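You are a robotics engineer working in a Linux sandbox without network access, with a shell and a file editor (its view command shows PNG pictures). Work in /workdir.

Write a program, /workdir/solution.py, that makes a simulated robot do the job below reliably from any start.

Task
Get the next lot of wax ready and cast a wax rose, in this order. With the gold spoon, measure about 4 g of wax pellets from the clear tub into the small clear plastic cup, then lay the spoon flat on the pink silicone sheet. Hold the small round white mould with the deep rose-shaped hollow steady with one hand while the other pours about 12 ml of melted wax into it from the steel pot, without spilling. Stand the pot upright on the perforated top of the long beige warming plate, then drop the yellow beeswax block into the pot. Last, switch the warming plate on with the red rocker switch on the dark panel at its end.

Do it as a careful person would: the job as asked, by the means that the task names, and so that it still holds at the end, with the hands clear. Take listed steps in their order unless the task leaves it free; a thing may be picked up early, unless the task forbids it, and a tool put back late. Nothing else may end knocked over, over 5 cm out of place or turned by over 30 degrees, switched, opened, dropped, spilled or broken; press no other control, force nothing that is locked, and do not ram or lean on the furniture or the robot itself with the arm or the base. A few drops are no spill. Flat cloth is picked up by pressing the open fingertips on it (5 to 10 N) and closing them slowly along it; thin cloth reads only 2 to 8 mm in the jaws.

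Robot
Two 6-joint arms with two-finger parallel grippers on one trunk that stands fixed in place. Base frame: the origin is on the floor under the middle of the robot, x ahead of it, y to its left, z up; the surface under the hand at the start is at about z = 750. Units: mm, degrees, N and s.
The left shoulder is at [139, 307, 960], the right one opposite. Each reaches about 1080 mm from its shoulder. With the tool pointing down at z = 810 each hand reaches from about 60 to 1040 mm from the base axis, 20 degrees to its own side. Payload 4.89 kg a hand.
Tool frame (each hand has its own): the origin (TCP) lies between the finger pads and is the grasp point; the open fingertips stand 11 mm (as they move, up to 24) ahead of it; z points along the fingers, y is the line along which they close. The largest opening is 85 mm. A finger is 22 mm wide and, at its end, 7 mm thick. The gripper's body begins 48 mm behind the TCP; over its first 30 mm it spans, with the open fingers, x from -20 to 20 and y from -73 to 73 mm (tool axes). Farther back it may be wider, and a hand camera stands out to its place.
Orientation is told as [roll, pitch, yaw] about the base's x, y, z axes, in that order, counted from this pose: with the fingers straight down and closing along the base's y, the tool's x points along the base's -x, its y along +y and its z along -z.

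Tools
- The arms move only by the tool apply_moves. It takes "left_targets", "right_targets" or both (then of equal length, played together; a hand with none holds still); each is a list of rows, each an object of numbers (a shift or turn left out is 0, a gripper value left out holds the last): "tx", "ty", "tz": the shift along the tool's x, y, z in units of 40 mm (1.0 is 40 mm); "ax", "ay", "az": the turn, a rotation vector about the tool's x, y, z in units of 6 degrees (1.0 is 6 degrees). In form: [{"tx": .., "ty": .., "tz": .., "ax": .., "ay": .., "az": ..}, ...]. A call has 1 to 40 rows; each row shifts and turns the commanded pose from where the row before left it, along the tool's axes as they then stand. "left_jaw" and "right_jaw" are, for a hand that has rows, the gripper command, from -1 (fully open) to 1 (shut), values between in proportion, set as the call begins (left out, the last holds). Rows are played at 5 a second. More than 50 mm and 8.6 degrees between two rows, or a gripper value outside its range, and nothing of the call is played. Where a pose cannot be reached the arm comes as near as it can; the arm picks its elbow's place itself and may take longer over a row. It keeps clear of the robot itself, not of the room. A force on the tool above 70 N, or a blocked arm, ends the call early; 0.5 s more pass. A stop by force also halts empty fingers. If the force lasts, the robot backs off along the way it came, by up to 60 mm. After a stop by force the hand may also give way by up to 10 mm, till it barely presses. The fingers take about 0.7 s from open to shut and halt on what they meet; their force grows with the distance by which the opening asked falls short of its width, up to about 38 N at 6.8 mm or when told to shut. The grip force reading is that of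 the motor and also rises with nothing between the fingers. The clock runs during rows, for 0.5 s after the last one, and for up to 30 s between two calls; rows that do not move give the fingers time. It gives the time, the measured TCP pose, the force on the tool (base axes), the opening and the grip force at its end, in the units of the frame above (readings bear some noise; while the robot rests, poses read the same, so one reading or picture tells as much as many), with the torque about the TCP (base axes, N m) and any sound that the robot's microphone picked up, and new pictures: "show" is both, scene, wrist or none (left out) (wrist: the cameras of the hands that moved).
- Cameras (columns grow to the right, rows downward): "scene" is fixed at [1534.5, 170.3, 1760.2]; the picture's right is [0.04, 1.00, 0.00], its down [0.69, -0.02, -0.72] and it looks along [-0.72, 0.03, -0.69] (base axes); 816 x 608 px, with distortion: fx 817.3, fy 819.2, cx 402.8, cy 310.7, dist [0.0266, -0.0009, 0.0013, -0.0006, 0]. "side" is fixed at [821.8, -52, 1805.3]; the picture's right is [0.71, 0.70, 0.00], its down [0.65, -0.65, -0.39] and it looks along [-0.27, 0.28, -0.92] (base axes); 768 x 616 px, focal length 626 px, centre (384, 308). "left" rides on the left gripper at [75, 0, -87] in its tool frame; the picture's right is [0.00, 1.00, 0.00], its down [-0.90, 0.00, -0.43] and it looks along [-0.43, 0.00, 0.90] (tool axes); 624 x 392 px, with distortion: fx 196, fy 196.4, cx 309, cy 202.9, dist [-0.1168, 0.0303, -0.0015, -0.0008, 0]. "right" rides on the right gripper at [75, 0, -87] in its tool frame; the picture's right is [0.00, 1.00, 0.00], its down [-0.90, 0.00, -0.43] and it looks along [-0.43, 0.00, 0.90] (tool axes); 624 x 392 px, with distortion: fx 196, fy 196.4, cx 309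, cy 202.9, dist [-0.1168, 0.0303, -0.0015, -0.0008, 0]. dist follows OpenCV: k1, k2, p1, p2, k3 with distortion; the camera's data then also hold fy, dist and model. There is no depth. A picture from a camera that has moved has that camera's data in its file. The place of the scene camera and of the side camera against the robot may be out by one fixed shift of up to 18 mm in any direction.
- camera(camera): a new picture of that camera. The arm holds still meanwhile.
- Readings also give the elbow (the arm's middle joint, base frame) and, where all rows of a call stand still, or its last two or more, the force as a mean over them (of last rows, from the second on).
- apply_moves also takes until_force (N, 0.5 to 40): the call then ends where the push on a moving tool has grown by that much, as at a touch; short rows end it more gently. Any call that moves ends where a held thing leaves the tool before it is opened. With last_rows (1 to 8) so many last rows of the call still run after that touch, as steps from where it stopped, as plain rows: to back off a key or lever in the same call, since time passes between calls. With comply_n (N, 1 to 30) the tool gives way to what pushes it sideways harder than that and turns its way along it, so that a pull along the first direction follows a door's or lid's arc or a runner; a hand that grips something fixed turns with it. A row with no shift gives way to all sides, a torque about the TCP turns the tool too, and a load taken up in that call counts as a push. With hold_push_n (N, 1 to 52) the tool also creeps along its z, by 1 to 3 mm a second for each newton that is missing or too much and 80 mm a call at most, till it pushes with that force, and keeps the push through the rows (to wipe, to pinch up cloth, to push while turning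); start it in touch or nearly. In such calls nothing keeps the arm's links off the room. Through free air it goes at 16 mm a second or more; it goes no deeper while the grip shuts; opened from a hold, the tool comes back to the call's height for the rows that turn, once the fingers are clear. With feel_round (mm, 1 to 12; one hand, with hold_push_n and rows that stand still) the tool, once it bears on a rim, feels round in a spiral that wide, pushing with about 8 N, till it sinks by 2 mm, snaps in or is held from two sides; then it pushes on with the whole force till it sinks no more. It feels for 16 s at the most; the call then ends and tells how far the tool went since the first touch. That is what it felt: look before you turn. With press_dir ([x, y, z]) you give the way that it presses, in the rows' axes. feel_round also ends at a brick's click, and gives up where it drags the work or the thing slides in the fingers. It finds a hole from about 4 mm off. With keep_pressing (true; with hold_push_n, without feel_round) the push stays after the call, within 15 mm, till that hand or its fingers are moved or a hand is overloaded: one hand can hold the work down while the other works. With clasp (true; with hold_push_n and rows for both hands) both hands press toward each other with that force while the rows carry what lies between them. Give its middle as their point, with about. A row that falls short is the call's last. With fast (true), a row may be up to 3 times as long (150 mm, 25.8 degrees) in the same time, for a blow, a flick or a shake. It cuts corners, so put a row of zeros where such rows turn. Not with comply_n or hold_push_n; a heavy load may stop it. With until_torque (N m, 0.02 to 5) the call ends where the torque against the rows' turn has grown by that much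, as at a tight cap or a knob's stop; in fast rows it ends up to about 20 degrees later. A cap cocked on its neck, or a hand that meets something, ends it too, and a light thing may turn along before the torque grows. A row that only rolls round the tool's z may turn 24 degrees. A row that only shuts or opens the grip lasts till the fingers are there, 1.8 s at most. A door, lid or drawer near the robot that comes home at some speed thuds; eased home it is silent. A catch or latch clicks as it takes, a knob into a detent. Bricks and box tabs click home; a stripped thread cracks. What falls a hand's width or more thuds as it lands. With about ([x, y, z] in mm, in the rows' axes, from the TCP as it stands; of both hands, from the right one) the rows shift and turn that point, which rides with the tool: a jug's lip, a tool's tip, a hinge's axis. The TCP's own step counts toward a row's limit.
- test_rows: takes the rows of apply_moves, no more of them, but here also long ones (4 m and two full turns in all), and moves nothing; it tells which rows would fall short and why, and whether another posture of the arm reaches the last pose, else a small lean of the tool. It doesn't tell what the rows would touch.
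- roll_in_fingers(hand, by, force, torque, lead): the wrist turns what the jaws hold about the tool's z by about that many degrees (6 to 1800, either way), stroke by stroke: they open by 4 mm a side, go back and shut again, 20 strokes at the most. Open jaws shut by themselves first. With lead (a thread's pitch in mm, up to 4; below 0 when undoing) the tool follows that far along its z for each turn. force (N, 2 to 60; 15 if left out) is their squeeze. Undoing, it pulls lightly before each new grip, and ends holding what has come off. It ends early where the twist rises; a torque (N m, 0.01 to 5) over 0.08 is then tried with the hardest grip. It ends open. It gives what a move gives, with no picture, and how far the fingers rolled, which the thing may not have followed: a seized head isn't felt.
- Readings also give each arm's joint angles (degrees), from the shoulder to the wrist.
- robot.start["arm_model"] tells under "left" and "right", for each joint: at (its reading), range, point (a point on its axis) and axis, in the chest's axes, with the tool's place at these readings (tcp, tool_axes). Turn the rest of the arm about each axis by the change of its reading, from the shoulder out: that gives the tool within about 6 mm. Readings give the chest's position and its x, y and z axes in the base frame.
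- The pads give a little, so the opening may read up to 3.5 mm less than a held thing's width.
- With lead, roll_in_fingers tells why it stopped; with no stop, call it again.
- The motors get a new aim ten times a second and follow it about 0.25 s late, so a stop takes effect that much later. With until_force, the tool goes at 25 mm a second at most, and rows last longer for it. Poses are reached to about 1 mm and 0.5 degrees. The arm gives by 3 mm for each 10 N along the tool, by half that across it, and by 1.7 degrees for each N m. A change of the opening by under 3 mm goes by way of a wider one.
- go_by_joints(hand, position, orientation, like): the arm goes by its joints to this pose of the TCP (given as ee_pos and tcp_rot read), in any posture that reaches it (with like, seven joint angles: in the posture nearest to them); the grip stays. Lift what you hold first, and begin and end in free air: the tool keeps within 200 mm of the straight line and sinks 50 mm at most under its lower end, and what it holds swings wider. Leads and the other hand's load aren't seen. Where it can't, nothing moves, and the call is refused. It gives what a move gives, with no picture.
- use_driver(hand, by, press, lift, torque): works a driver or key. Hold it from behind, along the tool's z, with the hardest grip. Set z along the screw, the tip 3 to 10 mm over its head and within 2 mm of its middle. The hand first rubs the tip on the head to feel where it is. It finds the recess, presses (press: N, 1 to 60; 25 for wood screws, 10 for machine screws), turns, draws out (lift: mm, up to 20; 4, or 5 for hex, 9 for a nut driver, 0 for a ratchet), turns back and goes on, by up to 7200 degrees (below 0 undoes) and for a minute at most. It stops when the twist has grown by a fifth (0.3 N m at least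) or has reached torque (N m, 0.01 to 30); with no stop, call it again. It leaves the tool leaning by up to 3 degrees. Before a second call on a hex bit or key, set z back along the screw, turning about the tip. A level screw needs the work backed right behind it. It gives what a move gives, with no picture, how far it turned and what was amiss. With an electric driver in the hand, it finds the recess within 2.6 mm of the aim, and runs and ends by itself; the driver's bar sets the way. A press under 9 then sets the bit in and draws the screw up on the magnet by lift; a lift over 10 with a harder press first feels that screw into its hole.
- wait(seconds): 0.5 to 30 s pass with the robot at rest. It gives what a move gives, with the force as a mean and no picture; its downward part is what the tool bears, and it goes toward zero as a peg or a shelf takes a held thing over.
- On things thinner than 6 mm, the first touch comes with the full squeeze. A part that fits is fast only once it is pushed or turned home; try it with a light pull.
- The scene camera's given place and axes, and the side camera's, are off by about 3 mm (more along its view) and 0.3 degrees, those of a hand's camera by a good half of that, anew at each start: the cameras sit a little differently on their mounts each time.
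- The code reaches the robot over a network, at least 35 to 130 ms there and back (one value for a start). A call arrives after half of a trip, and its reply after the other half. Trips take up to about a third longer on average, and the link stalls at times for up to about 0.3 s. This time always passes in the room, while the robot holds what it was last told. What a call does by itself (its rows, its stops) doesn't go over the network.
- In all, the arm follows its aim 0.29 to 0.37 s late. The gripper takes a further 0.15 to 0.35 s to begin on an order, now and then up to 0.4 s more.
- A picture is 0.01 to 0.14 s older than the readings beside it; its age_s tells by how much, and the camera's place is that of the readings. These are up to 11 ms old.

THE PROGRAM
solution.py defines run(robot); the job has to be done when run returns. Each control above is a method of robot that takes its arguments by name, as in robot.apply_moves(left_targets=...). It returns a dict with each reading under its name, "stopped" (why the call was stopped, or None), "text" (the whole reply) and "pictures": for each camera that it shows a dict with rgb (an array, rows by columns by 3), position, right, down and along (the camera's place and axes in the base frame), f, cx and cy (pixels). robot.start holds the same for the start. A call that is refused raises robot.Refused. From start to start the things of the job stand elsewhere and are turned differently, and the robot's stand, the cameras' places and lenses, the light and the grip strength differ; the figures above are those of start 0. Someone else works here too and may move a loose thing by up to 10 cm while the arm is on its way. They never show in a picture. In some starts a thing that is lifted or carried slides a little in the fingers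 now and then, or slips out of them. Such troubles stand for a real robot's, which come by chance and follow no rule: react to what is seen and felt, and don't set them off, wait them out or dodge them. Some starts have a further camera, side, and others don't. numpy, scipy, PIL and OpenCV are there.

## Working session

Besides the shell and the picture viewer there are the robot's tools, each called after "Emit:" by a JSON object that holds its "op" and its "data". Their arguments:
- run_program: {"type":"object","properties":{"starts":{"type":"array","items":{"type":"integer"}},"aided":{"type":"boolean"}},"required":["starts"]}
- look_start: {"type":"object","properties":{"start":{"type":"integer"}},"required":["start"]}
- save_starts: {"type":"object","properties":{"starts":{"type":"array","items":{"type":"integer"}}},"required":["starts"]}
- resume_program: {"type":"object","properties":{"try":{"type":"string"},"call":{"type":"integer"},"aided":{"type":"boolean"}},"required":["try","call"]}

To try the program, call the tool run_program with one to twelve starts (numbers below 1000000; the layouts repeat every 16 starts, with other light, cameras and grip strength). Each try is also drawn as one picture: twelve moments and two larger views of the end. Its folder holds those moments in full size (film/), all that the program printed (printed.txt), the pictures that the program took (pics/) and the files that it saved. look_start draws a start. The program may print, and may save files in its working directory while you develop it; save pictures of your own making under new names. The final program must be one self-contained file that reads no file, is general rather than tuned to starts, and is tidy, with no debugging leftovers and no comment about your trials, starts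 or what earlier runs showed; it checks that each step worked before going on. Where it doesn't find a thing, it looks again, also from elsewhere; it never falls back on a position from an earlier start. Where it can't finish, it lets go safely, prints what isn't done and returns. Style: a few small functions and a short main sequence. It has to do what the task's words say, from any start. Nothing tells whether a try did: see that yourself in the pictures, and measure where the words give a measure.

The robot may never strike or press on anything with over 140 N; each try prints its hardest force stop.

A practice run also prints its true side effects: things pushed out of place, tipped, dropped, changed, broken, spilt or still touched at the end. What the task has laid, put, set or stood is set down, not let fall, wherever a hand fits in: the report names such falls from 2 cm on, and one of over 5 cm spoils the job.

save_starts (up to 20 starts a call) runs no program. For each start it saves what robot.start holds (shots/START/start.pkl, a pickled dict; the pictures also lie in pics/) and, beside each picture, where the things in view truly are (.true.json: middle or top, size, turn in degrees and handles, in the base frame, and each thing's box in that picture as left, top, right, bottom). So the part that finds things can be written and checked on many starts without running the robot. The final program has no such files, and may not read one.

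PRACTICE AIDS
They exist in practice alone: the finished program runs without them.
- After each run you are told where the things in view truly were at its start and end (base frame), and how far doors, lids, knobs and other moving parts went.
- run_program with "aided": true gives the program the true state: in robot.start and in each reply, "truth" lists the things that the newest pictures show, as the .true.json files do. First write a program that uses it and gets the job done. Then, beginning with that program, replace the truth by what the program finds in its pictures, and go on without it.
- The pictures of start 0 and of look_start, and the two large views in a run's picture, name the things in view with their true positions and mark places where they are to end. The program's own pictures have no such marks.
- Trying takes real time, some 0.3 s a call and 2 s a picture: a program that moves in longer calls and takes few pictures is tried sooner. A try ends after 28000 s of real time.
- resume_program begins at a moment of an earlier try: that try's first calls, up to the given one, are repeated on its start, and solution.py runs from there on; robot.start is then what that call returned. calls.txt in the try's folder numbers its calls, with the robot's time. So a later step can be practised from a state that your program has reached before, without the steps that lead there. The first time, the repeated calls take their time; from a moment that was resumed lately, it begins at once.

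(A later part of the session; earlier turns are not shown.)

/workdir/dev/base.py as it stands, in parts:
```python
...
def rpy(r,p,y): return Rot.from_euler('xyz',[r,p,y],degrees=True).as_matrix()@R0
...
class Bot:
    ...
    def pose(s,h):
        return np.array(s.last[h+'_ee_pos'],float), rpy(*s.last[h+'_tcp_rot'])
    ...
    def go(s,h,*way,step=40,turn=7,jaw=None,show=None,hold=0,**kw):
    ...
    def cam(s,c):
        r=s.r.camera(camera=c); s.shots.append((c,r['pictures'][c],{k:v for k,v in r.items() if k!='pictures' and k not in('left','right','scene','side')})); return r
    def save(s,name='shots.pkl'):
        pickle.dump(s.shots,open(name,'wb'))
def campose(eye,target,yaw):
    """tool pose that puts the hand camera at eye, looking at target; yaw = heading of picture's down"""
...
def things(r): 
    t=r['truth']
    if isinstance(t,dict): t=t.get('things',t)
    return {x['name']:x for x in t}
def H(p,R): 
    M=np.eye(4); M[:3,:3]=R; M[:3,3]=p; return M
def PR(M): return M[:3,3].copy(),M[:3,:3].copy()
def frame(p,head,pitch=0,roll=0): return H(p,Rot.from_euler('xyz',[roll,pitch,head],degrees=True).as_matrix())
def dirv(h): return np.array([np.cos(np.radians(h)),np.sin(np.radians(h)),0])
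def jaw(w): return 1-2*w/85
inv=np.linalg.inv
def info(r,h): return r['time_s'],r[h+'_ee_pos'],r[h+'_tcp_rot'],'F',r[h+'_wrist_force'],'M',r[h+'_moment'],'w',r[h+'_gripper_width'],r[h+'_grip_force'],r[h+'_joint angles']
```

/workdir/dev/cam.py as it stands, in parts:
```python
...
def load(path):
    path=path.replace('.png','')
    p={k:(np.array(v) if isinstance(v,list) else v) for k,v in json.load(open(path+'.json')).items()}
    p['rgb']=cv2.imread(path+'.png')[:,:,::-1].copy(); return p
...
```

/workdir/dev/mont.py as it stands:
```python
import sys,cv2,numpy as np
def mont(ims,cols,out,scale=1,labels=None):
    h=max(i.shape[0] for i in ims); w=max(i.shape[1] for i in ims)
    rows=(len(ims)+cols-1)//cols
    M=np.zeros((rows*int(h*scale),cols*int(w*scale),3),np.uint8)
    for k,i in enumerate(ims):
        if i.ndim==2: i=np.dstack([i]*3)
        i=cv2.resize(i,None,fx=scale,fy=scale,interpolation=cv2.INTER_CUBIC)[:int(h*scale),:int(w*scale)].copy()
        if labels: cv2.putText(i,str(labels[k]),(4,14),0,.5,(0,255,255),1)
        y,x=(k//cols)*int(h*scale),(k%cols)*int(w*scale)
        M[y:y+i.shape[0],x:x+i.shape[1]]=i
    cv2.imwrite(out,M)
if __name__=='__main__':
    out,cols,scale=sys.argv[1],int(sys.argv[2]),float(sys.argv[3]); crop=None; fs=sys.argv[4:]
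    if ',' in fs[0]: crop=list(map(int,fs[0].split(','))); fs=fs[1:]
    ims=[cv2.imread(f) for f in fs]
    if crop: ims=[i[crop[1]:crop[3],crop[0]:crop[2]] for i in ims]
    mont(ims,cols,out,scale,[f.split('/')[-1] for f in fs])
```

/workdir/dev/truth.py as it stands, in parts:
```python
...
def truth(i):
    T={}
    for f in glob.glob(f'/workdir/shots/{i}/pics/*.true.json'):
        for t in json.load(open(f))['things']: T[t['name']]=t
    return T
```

View /tmp/a.png

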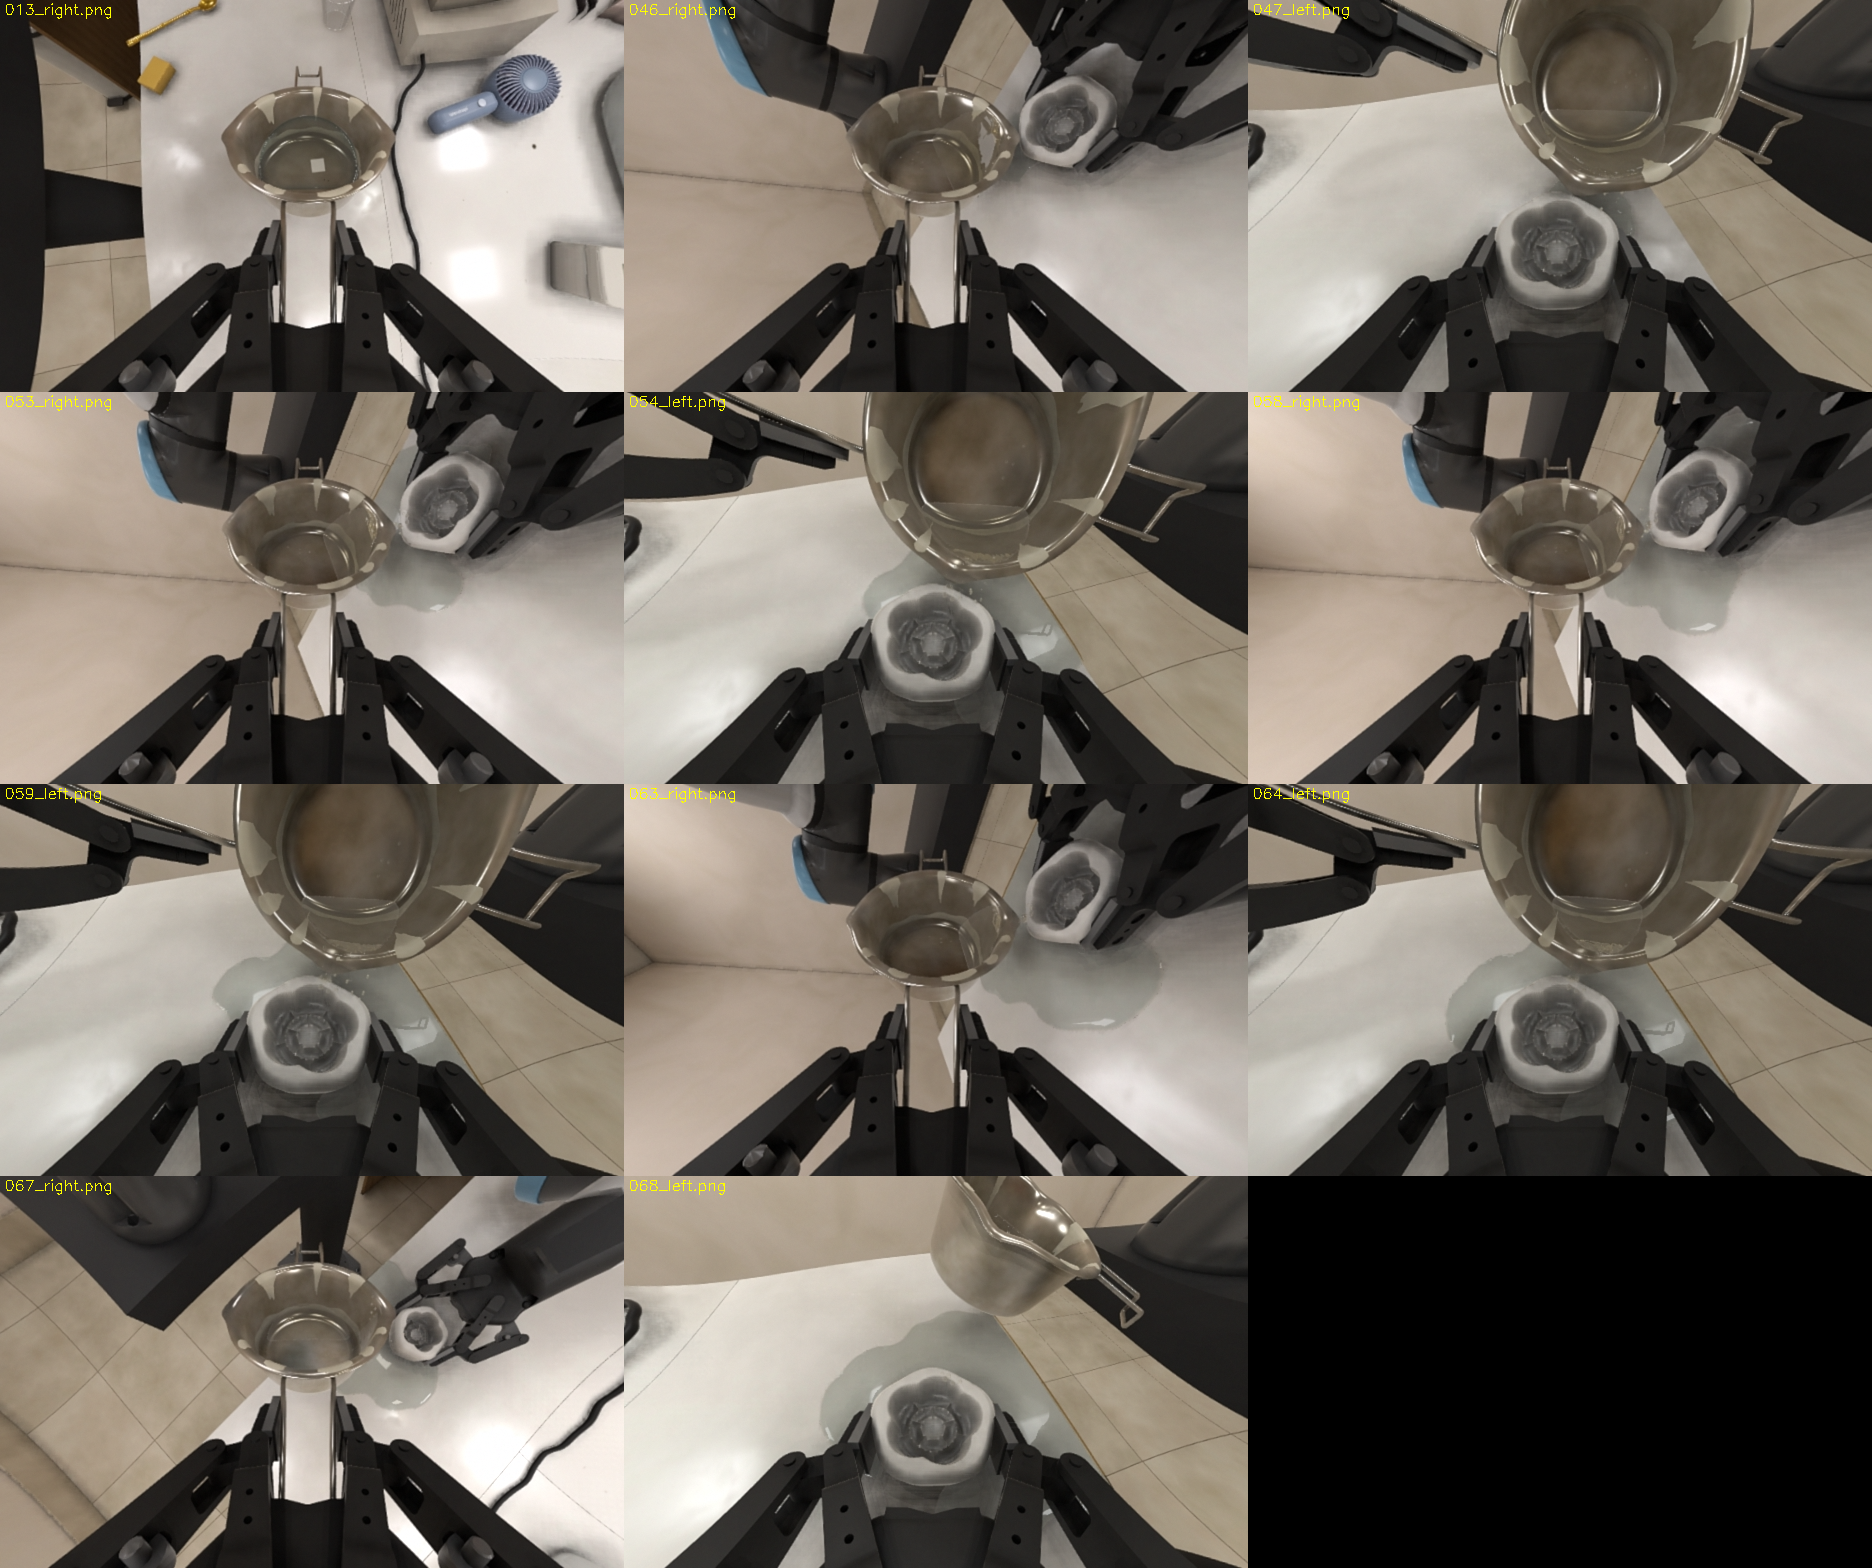

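```bash
cd /workdir; P=runs/007_start4/pics; python dev/mont.py /tmp/a.png 3 2 160,30,460,300 $P/001_right.png $P/004_right.png $P/005_right.png $P/019_right.png $P/022_right.png $P/023_right.png; cat runs/007_start4/calls.txt | head -30
```

```text
1 3.8 s apply_moves
2 5.7 s apply_moves
3 8.2 s apply_moves
4 10.5 s apply_moves
5 12.3 s apply_moves
6 14.4 s apply_moves
7 15.7 s apply_moves
8 16.6 s apply_moves
9 18.6 s apply_moves
10 21.1 s apply_moves
11 23.2 s apply_moves
12 25.0 s apply_moves
13 26.9 s apply_moves
14 28.2 s apply_moves
15 29.2 s apply_moves
16 31.3 s apply_moves
17 33.8 s apply_moves
18 36.0 s apply_moves
19 37.9 s apply_moves
20 39.8 s apply_moves
21 41.1 s apply_moves
```

View /tmp/a.png

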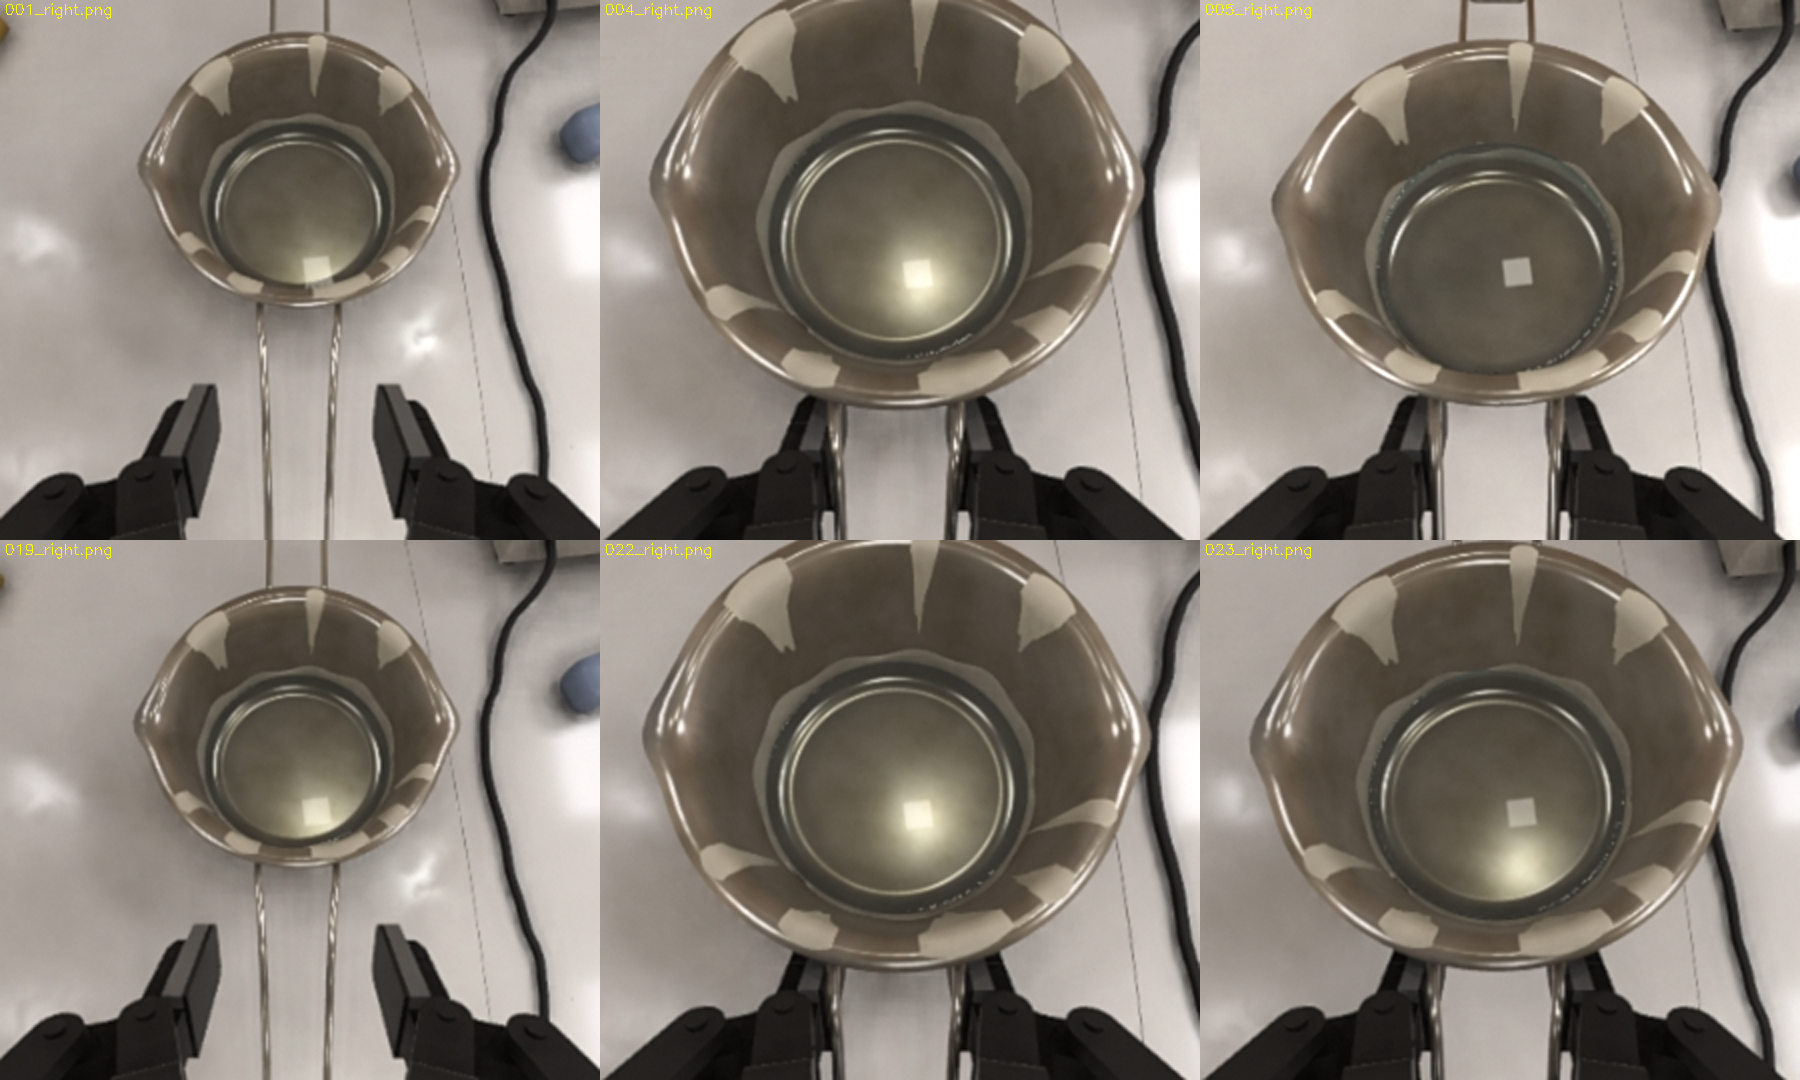

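Emit:
{"op": "save_starts", "data": {"starts": [20,36,52,68,84,100,116,132,148,164,180]}}

```text
shots/20: start.pkl, pics/000_scene.true.json, pics/000_right.true.json, pics/000_left.true.json, pics/000_side.true.json
shots/36: start.pkl, pics/000_scene.true.json, pics/000_right.true.json, pics/000_left.true.json, pics/000_side.true.json
shots/52: start.pkl, pics/000_scene.true.json, pics/000_right.true.json, pics/000_left.true.json, pics/000_side.true.json
shots/68: start.pkl, pics/000_scene.true.json, pics/000_right.true.json, pics/000_left.true.json, pics/000_side.true.json
shots/84: start.pkl, pics/000_scene.true.json, pics/000_right.true.json, pics/000_left.true.json, pics/000_side.true.json
shots/100: start.pkl, pics/000_scene.true.json, pics/000_right.true.json, pics/000_left.true.json, pics/000_side.true.json
shots/116: start.pkl, pics/000_scene.true.json, pics/000_right.true.json, pics/000_left.true.json, pics/000_side.true.json
shots/132: start.pkl, pics/000_scene.true.json, pics/000_right.true.json, pics/000_left.true.json, pics/000_side.true.json
shots/148: start.pkl, pics/000_scene.true.json, pics/000_right.true.json, pics/000_left.true.json, pics/000_side.true.json
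shots/164: start.pkl, pics/000_scene.true.json, pics/000_right.true.json, pics/000_left.true.json, pics/000_side.true.json
shots/180: start.pkl, pics/000_scene.true.json, pics/000_right.true.json, pics/000_left.true.json, pics/000_side.true.json
```

```bash
cd /workdir; cat > /tmp/k.py <<'EOF'
import pickle,sys,numpy as np
sys.path.insert(0,'dev'); from truth import truth
for i in [4,20,36,52,68,84,100,116,132,148,164,180]:
    s=pickle.load(open(f'shots/{i}/start.pkl','rb')); p=s['pictures']
    T=truth(i)
    print(i,np.round(p['scene']['position'],1),p['scene']['f'],p['left']['f'],p['left']['cx'],p['left']['cy'],p['left']['dist'],p['left']['rgb'].shape,s['left_ee_pos'],T['steel melting pot']['centre'],T['warming plate top'].get('top'))
EOF
python /tmp/k.py
```

```text
4 [1512.2  481.6 1883.3] 736.6 196.0 309.0 202.9 [-0.1168  0.0303 -0.0015 -0.0008  0.    ] (392, 624, 3) [592.4, 429.3, 1145.8] [561.0, -44.0, 788.0] [776.0, 248.0, 859.0]
20 [1504.7  620.9 1818.8] 781.4 196.0 309.0 202.9 [-0.1168  0.0303 -0.0015 -0.0008  0.    ] (392, 624, 3) [522.2, 528.1, 1040.7] [561.0, -44.0, 788.0] [777.0, 247.0, 859.0]
36 [1362.7  196.3 1594.2] 639.2 196.0 309.0 202.9 [-0.1168  0.0303 -0.0015 -0.0008  0.    ] (392, 624, 3) [586.6, 450.7, 1041.7] [561.0, -44.0, 788.0] [777.0, 247.0, 859.0]
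52 [1193.7  -49.7 1757.1] 586.5 196.0 309.0 202.9 [-0.1168  0.0303 -0.0015 -0.0008  0.    ] (392, 624, 3) [532.0, 399.5, 1141.3] [561.0, -44.0, 788.0] [776.0, 248.0, 859.0]
68 [1364.9   96.8 1602.3] 645.2 196.0 309.0 202.9 [-0.1168  0.0303 -0.0015 -0.0008  0.    ] (392, 624, 3) [457.3, 417.7, 1105.2] [561.0, -44.0, 788.0] [777.0, 247.0, 859.0]
84 [1344.9  244.5 1610.1] 613.3 196.0 309.0 202.9 [-0.1168  0.0303 -0.0015 -0.0008  0.    ] (392, 624, 3) [488.1, 444.0, 1143.8] [561.0, -44.0, 788.0] [777.0, 247.0, 859.0]
100 [1063.7  696.  1635.7] 532.0 196.0 309.0 202.9 [-0.1168  0.0303 -0.0015 -0.0008  0.    ] (392, 624, 3) [604.5, 467.4, 1117.1] [561.0, -44.0, 788.0] [776.0, 248.0, 859.0]
116 [1418.5  223.6 2030.5] 815.9 196.0 309.0 202.9 [-0.1168  0.0303 -0.0015 -0.0008  0.    ] (392, 624, 3) [420.9, 431.1, 1119.1] [561.0, -44.0, 788.0] [776.0, 248.0, 859.0]
132 [ 164.6  864.  1558.9] 630.8 196.0 309.0 202.9 [-0.1168  0.0303 -0.0015 -0.0008  0.    ] (392, 624, 3) [614.8, 484.0, 1132.7] [561.0, -44.0, 788.0] [777.0, 247.0, 859.0]
148 [1718.7  402.9 1642.9] 817.3 196.0 309.0 202.9 [-0.1168  0.0303 -0.0015 -0.0008  0.    ] (392, 624, 3) [569.6, 494.5, 1058.1] [561.0, -44.0, 788.0] [776.0, 248.0, 859.0]
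164 [1277.3  375.5 1643.2] 591.2 196.0 309.0 202.9 [-0.1168  0.0303 -0.0015 -0.0008  0.    ] (392, 624, 3) [594.9, 406.9, 1050.7] [561.0, -44.0, 788.0] [776.0, 248.0, 859.0]
180 [1087.9  575.2 1710.5] 530.9 196.0 309.0 202.9 [-0.1168  0.0303 -0.0015 -0.0008  0.    ] (392, 624, 3) [486.7, 444.0, 1148.3] [561.0, -44.0, 788.0] [776.0, 248.0, 859.0]
```

```bash
cd /workdir; cat > /tmp/e5.py <<'EOF'
up=lambda M,z: H([0,0,z],np.eye(3))@M
KEY={1512:4,1504:20,1362:36,1193:52,1364:68,1344:84,1063:100,1418:116,164:132,1718:148,1277:164,1087:180}
def potframe(s):
    c=np.array(s['centre'])-38*dirv(s['yaw']); c[2]=750; return frame(c,s['yaw'])
pot=lambda r:(lambda s:s and (s['centre'],s['yaw'],s['tilt']))(things(r).get('steel melting pot'))
def pour(robot,final):
    b=Bot(robot); T=things(robot.start); h='right'; g='left'
    P=potframe(T['steel melting pot'])
    R=rpy(0,30,0); G=H(np.array([69.5,0,49]),R); B=H([0,0,-70],np.eye(3))
    r=b.go(h,PR(P@G@B),jaw=jaw(52),show='wrist'); T.update(things(r)); P=potframe(T['steel melting pot']); print('before',pot(r))
    r=b.go(h,PR(P@G@B),PR(P@G),step=20,hold=1)
    r=b.go(h,hold=6,jaw=1,show='wrist'); print(info(r,h),pot(r))
    P=potframe(things(r)['steel melting pot']); G=inv(P)@H(*b.pose(h))
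    r=b.go(h,PR(up(P@G,70)),step=10,hold=2,show='wrist'); print('lifted',info(r,h),pot(r))
    if r['stopped']: return
    d=pot(r)[2]; piv=H([68,0,60],np.eye(3)); G=inv(piv@frame([0,0,0],0,-d)@inv(piv))@G
    m=np.array(T['white rose mould']['centre'],float)
    az=45; yaw=az-90
    R=rpy(0,62,az+30); 
    r=b.go(h,PR(frame([m[0]+40,m[1]-130,860],yaw)@G),step=15,turn=3); print(info(r,h),pot(r))
    if r['stopped']: return
    if final is None:
        r=b.go(g,(m+[20,100,200],R),(m+[0,0,50]-70*R[:,2],R),show='wrist'); T.update(things(r)); m=np.array(T['white rose mould']['centre'],float)
        if r['stopped']: return
        r=b.go(g,(m+[0,0,6]-60*R[:,2],R),(m+[0,0,3]-5*R[:,2],R),step=15)
        r=b.go(g,hold=7,jaw=jaw(60),show='wrist'); print(info(r,g),things(r).get('white rose mould'))
    else: m=m+[70,-130,0]
    def W(th,back=0,dz=0):
        t=np.radians(th); z=799+.6*max(0,61*np.cos(t)-25*np.sin(t))+dz
        return PR(frame([*(m-(6+back)*dirv(az))[:2],z],yaw,0,-th)@H([0,-72,-61],np.eye(3))@G)
    r=b.go(h,W(0,60,50),W(25,40,20),W(40,0,0),step=12,turn=3,show='wrist'); print(info(r,h),pot(r))
    if final is None:
        b.cam(g)
        for th in range(46,63,1):
            if r['stopped']: break
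            r=b.go(h,W(th),turn=.5,hold=10,show='wrist'); b.cam(g); print(th,info(r,h)[:3],pot(r))
    else:
        r=b.go(h,W(46),turn=1)
        r=b.go(h,W(final),turn=.3,hold=2); robot.wait(seconds=6); r=b.go(h,hold=1,show='wrist'); print(final,info(r,h)[:3],pot(r))
    r=b.go(h,W(40),W(30,40,20),step=12,turn=3,show='wrist')
    r=b.go(h,W(0,60,50),step=12,turn=3,show='wrist')
    if final is None: b.cam(g)
    b.save()
def pellets(robot,n):
    b=Bot(robot); T=things(robot.start); h='left'
    b.go('right',([450,-350,1100],rpy(0,0,0)),step=48)
    s=T['gold wax spoon']; head=s['yaw']+180
    S=frame(np.array(s['centre'])+60*dirv(head)+[0,0,4],head)
    Rg=np.diag([1.,-1,-1])
    G=H(np.array([-103,0,-4])-Rg[:,2]*21,Rg)
    p0,R_=b.pose(h)
    r=b.go(h,(p0,rpy(0,0,-120)),PR(up(S@G,100)),jaw=jaw(22),hold=1,show='wrist'); print(info(r,h)); T.update(things(r))
    s=T['gold wax spoon']; head=s['yaw']+180
    S=frame(np.array(s['centre'])+60*dirv(head)+[0,0,4],head)
    r=b.go(h,PR(up(S@G,100)),PR(up(S@G,8)),hold=1)
    r=b.go(h,PR(up(S@G,-5)),step=1.5,until_force=2); print(info(r,h))
    r=b.go(h,hold=6,jaw=1,show='wrist'); print(info(r,h))
    G=inv(S)@H(*b.pose(h))
    r=b.go(h,PR(up(S@G,120)),show='wrist'); print(info(r,h),things(r).get('gold wax spoon'))
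    if r['stopped']: return
    for k in range(n):
        T.update(things(r))
        c=np.array(T['tub of wax pellets']['centre'],float); c[2]=0
        hd=90
        W=lambda u,z,pi: PR(frame(c+u*dirv(hd)+[0,0,z],hd,pi)@G)
        r=b.go(h,W(-5,870,30),W(-5,840,55),show='wrist')
        T.update(things(r)); c=np.array(T['tub of wax pellets']['centre'],float); c[2]=0
        r=b.go(h,W(-5,840,55),W(-5,790,55),step=15); 
        r=b.go(h,W(8,769,55),W(20,768,41),W(22,780,34),W(22,795,25),step=6,turn=3)
        r=b.go(h,W(22,815,10),W(22,840,0),step=10,turn=4,show='wrist'); print(info(r,h))
        c=np.array([470+45*(k%3),330-45*(k//3),0.])
        r=b.go(h,W(-3,840,0),W(0,775,15),step=20)
        r=b.go(h,W(0,771,45),W(0,771,70),step=12,turn=5,hold=3)
        r=b.go(h,W(0,840,60),show='wrist')
    r=b.go(h,campose([515,310,900],[515,310,750],-90),show='wrist')
    b.save()
def run(robot):
    import os; t0=time.time(); print(os.getcwd())
    k=KEY[int(robot.start['pictures']['scene']['position'][0])]
    if k in(4,20): pour(robot,None)
    elif k<130: pour(robot,{36:52,52:54,68:56,84:58,100:61,116:66}[k])
    else: pellets(robot,{132:3,148:4,164:5,180:6}[k])
    print(time.time()-t0)
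EOF
cat dev/base.py /tmp/e5.py > solution.py
```

```text
(no output)
```

Emit:
{"op": "run_program", "data": {"starts": [4,20,36,52,68,84,100,116,132,148,164,180], "aided": true}}

```text
start 4: the program ran to its end; ended at 98 s after 47 calls; force stops 0; side effects: spilled 9 ml or g; melting pot is still touched; rose mould is still touched; something was spilt; picture: runs/009_start4/film.png
truly, at the start (base frame, mm): gold wax spoon middle [386.0, 240.0, 752.0], turned -160.0 degrees; tub of wax pellets middle [502.0, 519.0, 785.0], turned -132.0 degrees; small weighing cup middle [633.0, 211.0, 773.0], turned 123.0 degrees; pink silicone mould sheet middle [849.0, 475.0, 754.0], turned -89.0 degrees; steel melting pot middle [561.0, -44.0, 788.0], turned -97.0 degrees; white rose mould middle [429.0, -312.0, 768.0], turned -104.0 degrees; warming plate top top [776.0, 248.0, 859.0], turned -90.0 degrees; yellow beeswax block middle [363.0, 147.0, 758.0], turned 56.0 degrees; red warming plate switch middle [837.0, 412.0, 781.0], turned to -10.0 degrees (shut -10.0, open 10.0); warming plate cord middle [699.0, -240.0, 757.0]; warming plate middle [788.0, 263.0, 804.0], turned -88.0 degrees; fan button middle [804.0, 41.0, 779.0], slid to -0.0 (shut 0.0, open 2.0); white wax petal middle [741.0, 621.0, 771.0], turned -73.0 degrees
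truly, at the end (base frame, mm): gold wax spoon middle [386.0, 240.0, 752.0], turned -160.0 degrees; tub of wax pellets middle [502.0, 519.0, 785.0], turned -132.0 degrees; small weighing cup middle [633.0, 211.0, 773.0], turned 123.0 degrees; pink silicone mould sheet middle [849.0, 475.0, 754.0], turned -89.0 degrees; steel melting pot middle [359.0, -437.0, 862.0], turned -45.0 degrees; white rose mould middle [429.0, -312.0, 768.0], turned -104.0 degrees; warming plate top top [776.0, 248.0, 859.0], turned -90.0 degrees; yellow beeswax block middle [363.0, 147.0, 758.0], turned 56.0 degrees; red warming plate switch middle [837.0, 412.0, 781.0], turned to -10.0 degrees (shut -10.0, open 10.0); warming plate cord middle [699.0, -240.0, 757.0]; top drawer unit drawer middle [608.0, -380.0, 554.0], slid to 0.0 (shut 0.0, open 535.0); kitchen timer middle [800.0, -390.0, 767.0], turned -90.0 degrees; dial middle [800.0, -390.0, 798.0], turned to 0.0 degrees (shut 0.0, open 355.0); warming plate plug middle [774.0, -558.0, 807.0], turned -90.0 degrees; middle drawer unit drawer middle [605.0, -380.0, 383.0], slid to 0.0 (shut 0.0, open 535.0)
truly, parts that move: red warming plate switch turns from -10 (shut) to 10 (open) degrees: -10 at the start, -10 to -10 on the way, -10 at the end; fan button slides from 0 (shut) to 2 (open) mm: -0 at the start, -0 to -0 on the way, -0 at the end; fan rotor turns from 0 (shut) to 360 (open) degrees: 0 at the start, 0 to 0 on the way, 0 at the end; dial turns from 0 (shut) to 355 (open) degrees: 0 at the start, 0 to 0 on the way, 0 at the end; top drawer unit drawer slides from 0 (shut) to 535 (open) mm: 0 at the start, 0 to 0 on the way, 0 at the end; middle drawer unit drawer slides from 0 (shut) to 535 (open) mm: 0 at the start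, 0 to 0 on the way, 0 at the end
lifted (11.0, [557.1, -73.9, 869.4], [0.0, 29.6, -96.9], 'F', [0.1, -0.2, -2.1], 'M', [-0.14, 0.03, -0.02], 'w', 36.7, 35.8, [10.7, 21.6, 0.0, 116.6, 147.9, 61.9, 110.0]) ([561.0, -43.0, 857.0], -97.0, 0)
(17.5, [518.3, -491.0, 909.5], [0.2, 29.7, -44.7], 'F', [0.2, -0.4, -1.1], 'M', [-0.12, -0.09, 0.01], 'w', 36.7, 36.3, [-29.7, 16.8, 0.0, 103.6, 91.6, 82.5, 13.1]) ([496.0, -469.0, 897.0], -45.0, 0)
(27.7, [430.1, -306.9, 773.0], [0.1, 62.0, 75.0], 'F', [-0.7, -0.5, 1.2], 'M', [-0.06, -0.01, -0.01], 'w', 65.9, 21.0, [39.2, 61.9, 0.0, 86.6, 186.0, 36.3, 133.7]) {'name': 'white rose mould', 'centre': [429.0, -312.0, 768.0], 'size': [66.0, 66.0, 36.0], 'yaw': -104.0, 'tilt': 0, 'foot_top_z': [750.0, 786.0]}
(34.0, [429.8, -409.0, 854.0], [-43.8, 22.5, -64.9], 'F', [-0.3, 0.1, -1.9], 'M', [-0.04, -0.13, 0.01], 'w', 36.7, 36.3, [-11.8, 23.9, 0.0, 107.6, 84.3, 101.3, 48.9]) ([402.0, -392.0, 845.0], -45.0, 40)
46 (39.4, [432.7, -406.0, 856.0], [-49.8, 20.1, -67.1]) ([404.0, -390.0, 847.0], -45.0, 46)
47 (42.8, [433.8, -405.6, 857.3], [-50.8, 20.0, -67.5]) ([405.0, -390.0, 849.0], -45.0, 47)
48 (46.2, [433.8, -404.8, 858.3], [-51.9, 19.7, -67.9]) ([405.0, -389.0, 850.0], -45.0, 48)
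49 (49.6, [434.3, -404.2, 858.3], [-52.8, 19.0, -68.2]) ([406.0, -389.0, 850.0], -45.0, 49)
50 (53.0, [435.0, -403.2, 857.9], [-53.9, 18.7, -68.5]) ([406.0, -388.0, 850.0], -45.0, 50)
51 (56.4, [435.4, -403.3, 859.0], [-55.2, 18.3, -69.0]) ([406.0, -388.0, 851.0], -45.0, 51)
52 (59.6, [436.3, -403.1, 859.0], [-55.8, 18.0, -69.2]) ([407.0, -388.0, 851.0], -45.0, 52)
53 (63.0, [437.2, -401.9, 859.3], [-56.8, 17.6, -69.5]) ([408.0, -387.0, 852.0], -45.0, 53)
54 (66.4, [437.7, -400.9, 859.8], [-57.8, 17.0, -69.8]) ([409.0, -386.0, 853.0], -45.0, 54)
55 (69.6, [438.0, -401.9, 859.8], [-58.6, 16.6, -70.1]) ([409.0, -387.0, 853.0], -45.0, 55)
56 (73.0, [439.0, -400.4, 859.8], [-59.7, 16.2, -70.4]) ([410.0, -386.0, 853.0], -45.0, 56)
57 (76.1, [439.9, -399.3, 860.8], [-60.6, 15.7, -70.6]) ([410.0, -384.0, 854.0], -45.0, 57)
58 (79.3, [440.5, -399.2, 861.1], [-61.7, 15.4, -70.9]) ([411.0, -384.0, 855.0], -45.0, 58)
59 (82.5, [440.2, -398.1, 860.7], [-62.6, 14.7, -71.2]) ([411.0, -383.0, 854.0], -45.0, 59)
60 (85.7, [441.9, -397.3, 861.1], [-63.5, 14.5, -71.4]) ([412.0, -383.0, 855.0], -45.0, 60)
61 (88.9, [442.7, -396.0, 860.8], [-64.5, 13.8, -71.7]) ([413.0, -381.0, 855.0], -45.0, 61)
62 (92.1, [442.7, -396.0, 860.8], [-65.1, 13.6, -71.8]) ([413.0, -381.0, 855.0], -45.0, 62)
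551.0387108325958

start 20: the program ran to its end; ended at 98 s after 47 calls; force stops 0; side effects: spilled 24 ml or g; rose mould is still touched; melting pot is still touched; something was spilt; picture: runs/009_start20/film.png
truly, at the start (base frame, mm): gold wax spoon middle [386.0, 240.0, 752.0], turned -160.0 degrees; tub of wax pellets middle [502.0, 519.0, 785.0], turned -132.0 degrees; small weighing cup middle [633.0, 211.0, 773.0], turned 123.0 degrees; pink silicone mould sheet middle [850.0, 475.0, 754.0], turned -89.0 degrees; steel melting pot middle [561.0, -44.0, 788.0], turned -97.0 degrees; white rose mould middle [429.0, -312.0, 768.0], turned -104.0 degrees; warming plate top top [777.0, 247.0, 859.0], turned -90.0 degrees; yellow beeswax block middle [363.0, 147.0, 758.0], turned 56.0 degrees; red warming plate switch middle [837.0, 412.0, 781.0], turned to -10.0 degrees (shut -10.0, open 10.0); warming plate minus key middle [727.0, 407.0, 781.0], slid to -0.0 (shut 0.0, open 2.0); white wax petal middle [741.0, 621.0, 771.0], turned -73.0 degrees; warming plate plus key middle [752.0, 408.0, 781.0], slid to -0.0 (shut 0.0, open 2.0); white petal veiner middle [741.0, 621.0, 760.0], turned -73.0 degrees; warming plate cord middle [699.0, -240.0, 757.0]; hot plate knob middle [785.0, 688.0, 773.0], turned to 0.0 degrees (shut 0.0, open 240.0); orange modelling tool middle [817.0, 588.0, 760.0], turned -132.0 degrees
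truly, at the end (base frame, mm): gold wax spoon middle [386.0, 240.0, 752.0], turned -160.0 degrees; tub of wax pellets middle [502.0, 519.0, 785.0], turned -132.0 degrees; small weighing cup middle [633.0, 211.0, 773.0], turned 123.0 degrees; pink silicone mould sheet middle [850.0, 475.0, 754.0], turned -89.0 degrees; steel melting pot middle [351.0, -436.0, 869.0], turned -44.0 degrees; white rose mould middle [428.0, -312.0, 768.0], turned -104.0 degrees; warming plate top top [777.0, 247.0, 859.0], turned -90.0 degrees; yellow beeswax block middle [363.0, 147.0, 758.0], turned 56.0 degrees; red warming plate switch middle [837.0, 412.0, 781.0], turned to -10.0 degrees (shut -10.0, open 10.0); warming plate cord middle [699.0, -240.0, 757.0]; kitchen timer middle [800.0, -390.0, 767.0], turned -90.0 degrees; dial middle [800.0, -390.0, 798.0], turned to 0.0 degrees (shut 0.0, open 355.0); warming plate plug middle [773.0, -558.0, 807.0], turned -90.0 degrees
truly, parts that move: red warming plate switch turns from -10 (shut) to 10 (open) degrees: -10 at the start, -10 to -10 on the way, -10 at the end; warming plate minus key slides from 0 (shut) to 2 (open) mm: -0 at the start, -0 to -0 on the way, -0 at the end; warming plate plus key slides from 0 (shut) to 2 (open) mm: -0 at the start, -0 to -0 on the way, -0 at the end; hot plate knob turns from 0 (shut) to 240 (open) degrees: 0 at the start, 0 to 0 on the way, 0 at the end; fan button slides from 0 (shut) to 2 (open) mm: -0 at the start, -0 to -0 on the way, -0 at the end; fan rotor turns from 0 (shut) to 360 (open) degrees: 0 at the start, 0 to 0 on the way, 0 at the end; dial turns from 0 (shut) to 355 (open) degrees: 0 at the start, 0 to 0 on the way, 0 at the end
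871.1], [-0.1, 29.8, -96.9], 'F', [0.1, 0.5, -1.6], 'M', [-0.15, 0.03, -0.01], 'w', 36.9, 31.2, [10.6, 21.4, 0.0, 116.5, 147.6, 61.7, 109.9]) ([561.0, -43.0, 858.0], -97.0, 0)
(17.4, [519.4, -490.6, 911.4], [0.2, 29.6, -44.8], 'F', [0.0, 0.0, -2.1], 'M', [-0.13, -0.1, 0.02], 'w', 36.0, 31.8, [-29.7, 16.7, 0.0, 103.4, 91.5, 82.4, 13.3]) ([497.0, -468.0, 896.0], -45.0, 10)
(27.5, [429.6, -306.7, 773.8], [-0.1, 62.0, 75.0], 'F', [-0.6, -0.1, -1.1], 'M', [0.01, 0.03, -0.02], 'w', 65.9, 18.6, [39.3, 61.8, 0.0, 86.8, 186.5, 36.6, 134.0]) {'name': 'white rose mould', 'centre': [428.0, -312.0, 768.0], 'size': [66.0, 66.0, 36.0], 'yaw': -104.0, 'tilt': 0, 'foot_top_z': [750.0, 786.0]}
(33.6, [430.4, -408.9, 855.5], [-43.7, 22.3, -64.9], 'F', [0.4, -0.2, -2.4], 'M', [-0.08, -0.1, 0.01], 'w', 35.6, 31.5, [-11.8, 23.7, 0.0, 107.5, 84.2, 101.3, 48.9]) ([401.0, -394.0, 844.0], -38.0, 42)
46 (39.0, [433.4, -406.2, 857.6], [-50.1, 20.4, -67.2]) ([403.0, -392.0, 847.0], -38.0, 47)
47 (42.2, [433.8, -405.2, 858.1], [-50.7, 20.0, -67.4]) ([403.0, -391.0, 848.0], -38.0, 48)
48 (45.5, [434.9, -404.7, 858.4], [-51.9, 19.6, -67.8]) ([404.0, -390.0, 848.0], -37.0, 49)
49 (48.7, [434.8, -404.9, 859.3], [-52.8, 19.2, -68.5]) ([404.0, -390.0, 849.0], -38.0, 50)
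50 (52.1, [435.8, -404.5, 858.6], [-53.7, 18.6, -68.8]) ([404.0, -390.0, 849.0], -38.0, 51)
51 (55.5, [436.1, -402.7, 859.3], [-54.6, 18.3, -68.6]) ([405.0, -389.0, 850.0], -37.0, 52)
52 (58.8, [436.9, -402.7, 859.5], [-55.6, 18.1, -68.9]) ([406.0, -389.0, 850.0], -37.0, 53)
53 (62.2, [437.7, -402.2, 859.9], [-56.7, 17.4, -69.7]) ([406.0, -388.0, 851.0], -37.0, 54)
54 (65.3, [437.2, -401.4, 860.6], [-57.7, 17.1, -70.0]) ([406.0, -387.0, 852.0], -37.0, 55)
55 (68.5, [439.5, -401.5, 861.0], [-58.6, 16.9, -70.3]) ([408.0, -388.0, 852.0], -37.0, 56)
56 (71.9, [440.2, -401.0, 860.8], [-59.6, 16.4, -70.2]) ([408.0, -387.0, 852.0], -37.0, 57)
57 (75.0, [441.0, -399.2, 860.6], [-60.5, 15.6, -70.5]) ([409.0, -386.0, 852.0], -37.0, 58)
58 (78.2, [441.9, -399.0, 860.9], [-61.5, 15.3, -70.7]) ([410.0, -386.0, 853.0], -37.0, 59)
59 (81.4, [441.0, -398.3, 860.9], [-62.4, 15.1, -71.0]) ([409.0, -385.0, 853.0], -37.0, 60)
60 (84.7, [442.2, -397.9, 861.6], [-63.2, 14.5, -71.2]) ([410.0, -385.0, 854.0], -36.0, 61)
61 (88.1, [442.8, -396.8, 861.8], [-64.0, 14.1, -71.4]) ([411.0, -384.0, 855.0], -36.0, 62)
62 (91.5, [444.7, -396.1, 860.9], [-65.2, 13.7, -71.7]) ([412.0, -383.0, 854.0], -36.0, 63)
off right [-1.8  1.3  1. ] 0.1
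581.1878290176392

start 36: the program ran to its end; ended at 43 s after 12 calls; force stops 0; side effects: spilled 3 ml or g; melting pot is still touched; something was spilt; picture: runs/009_start36/film.png
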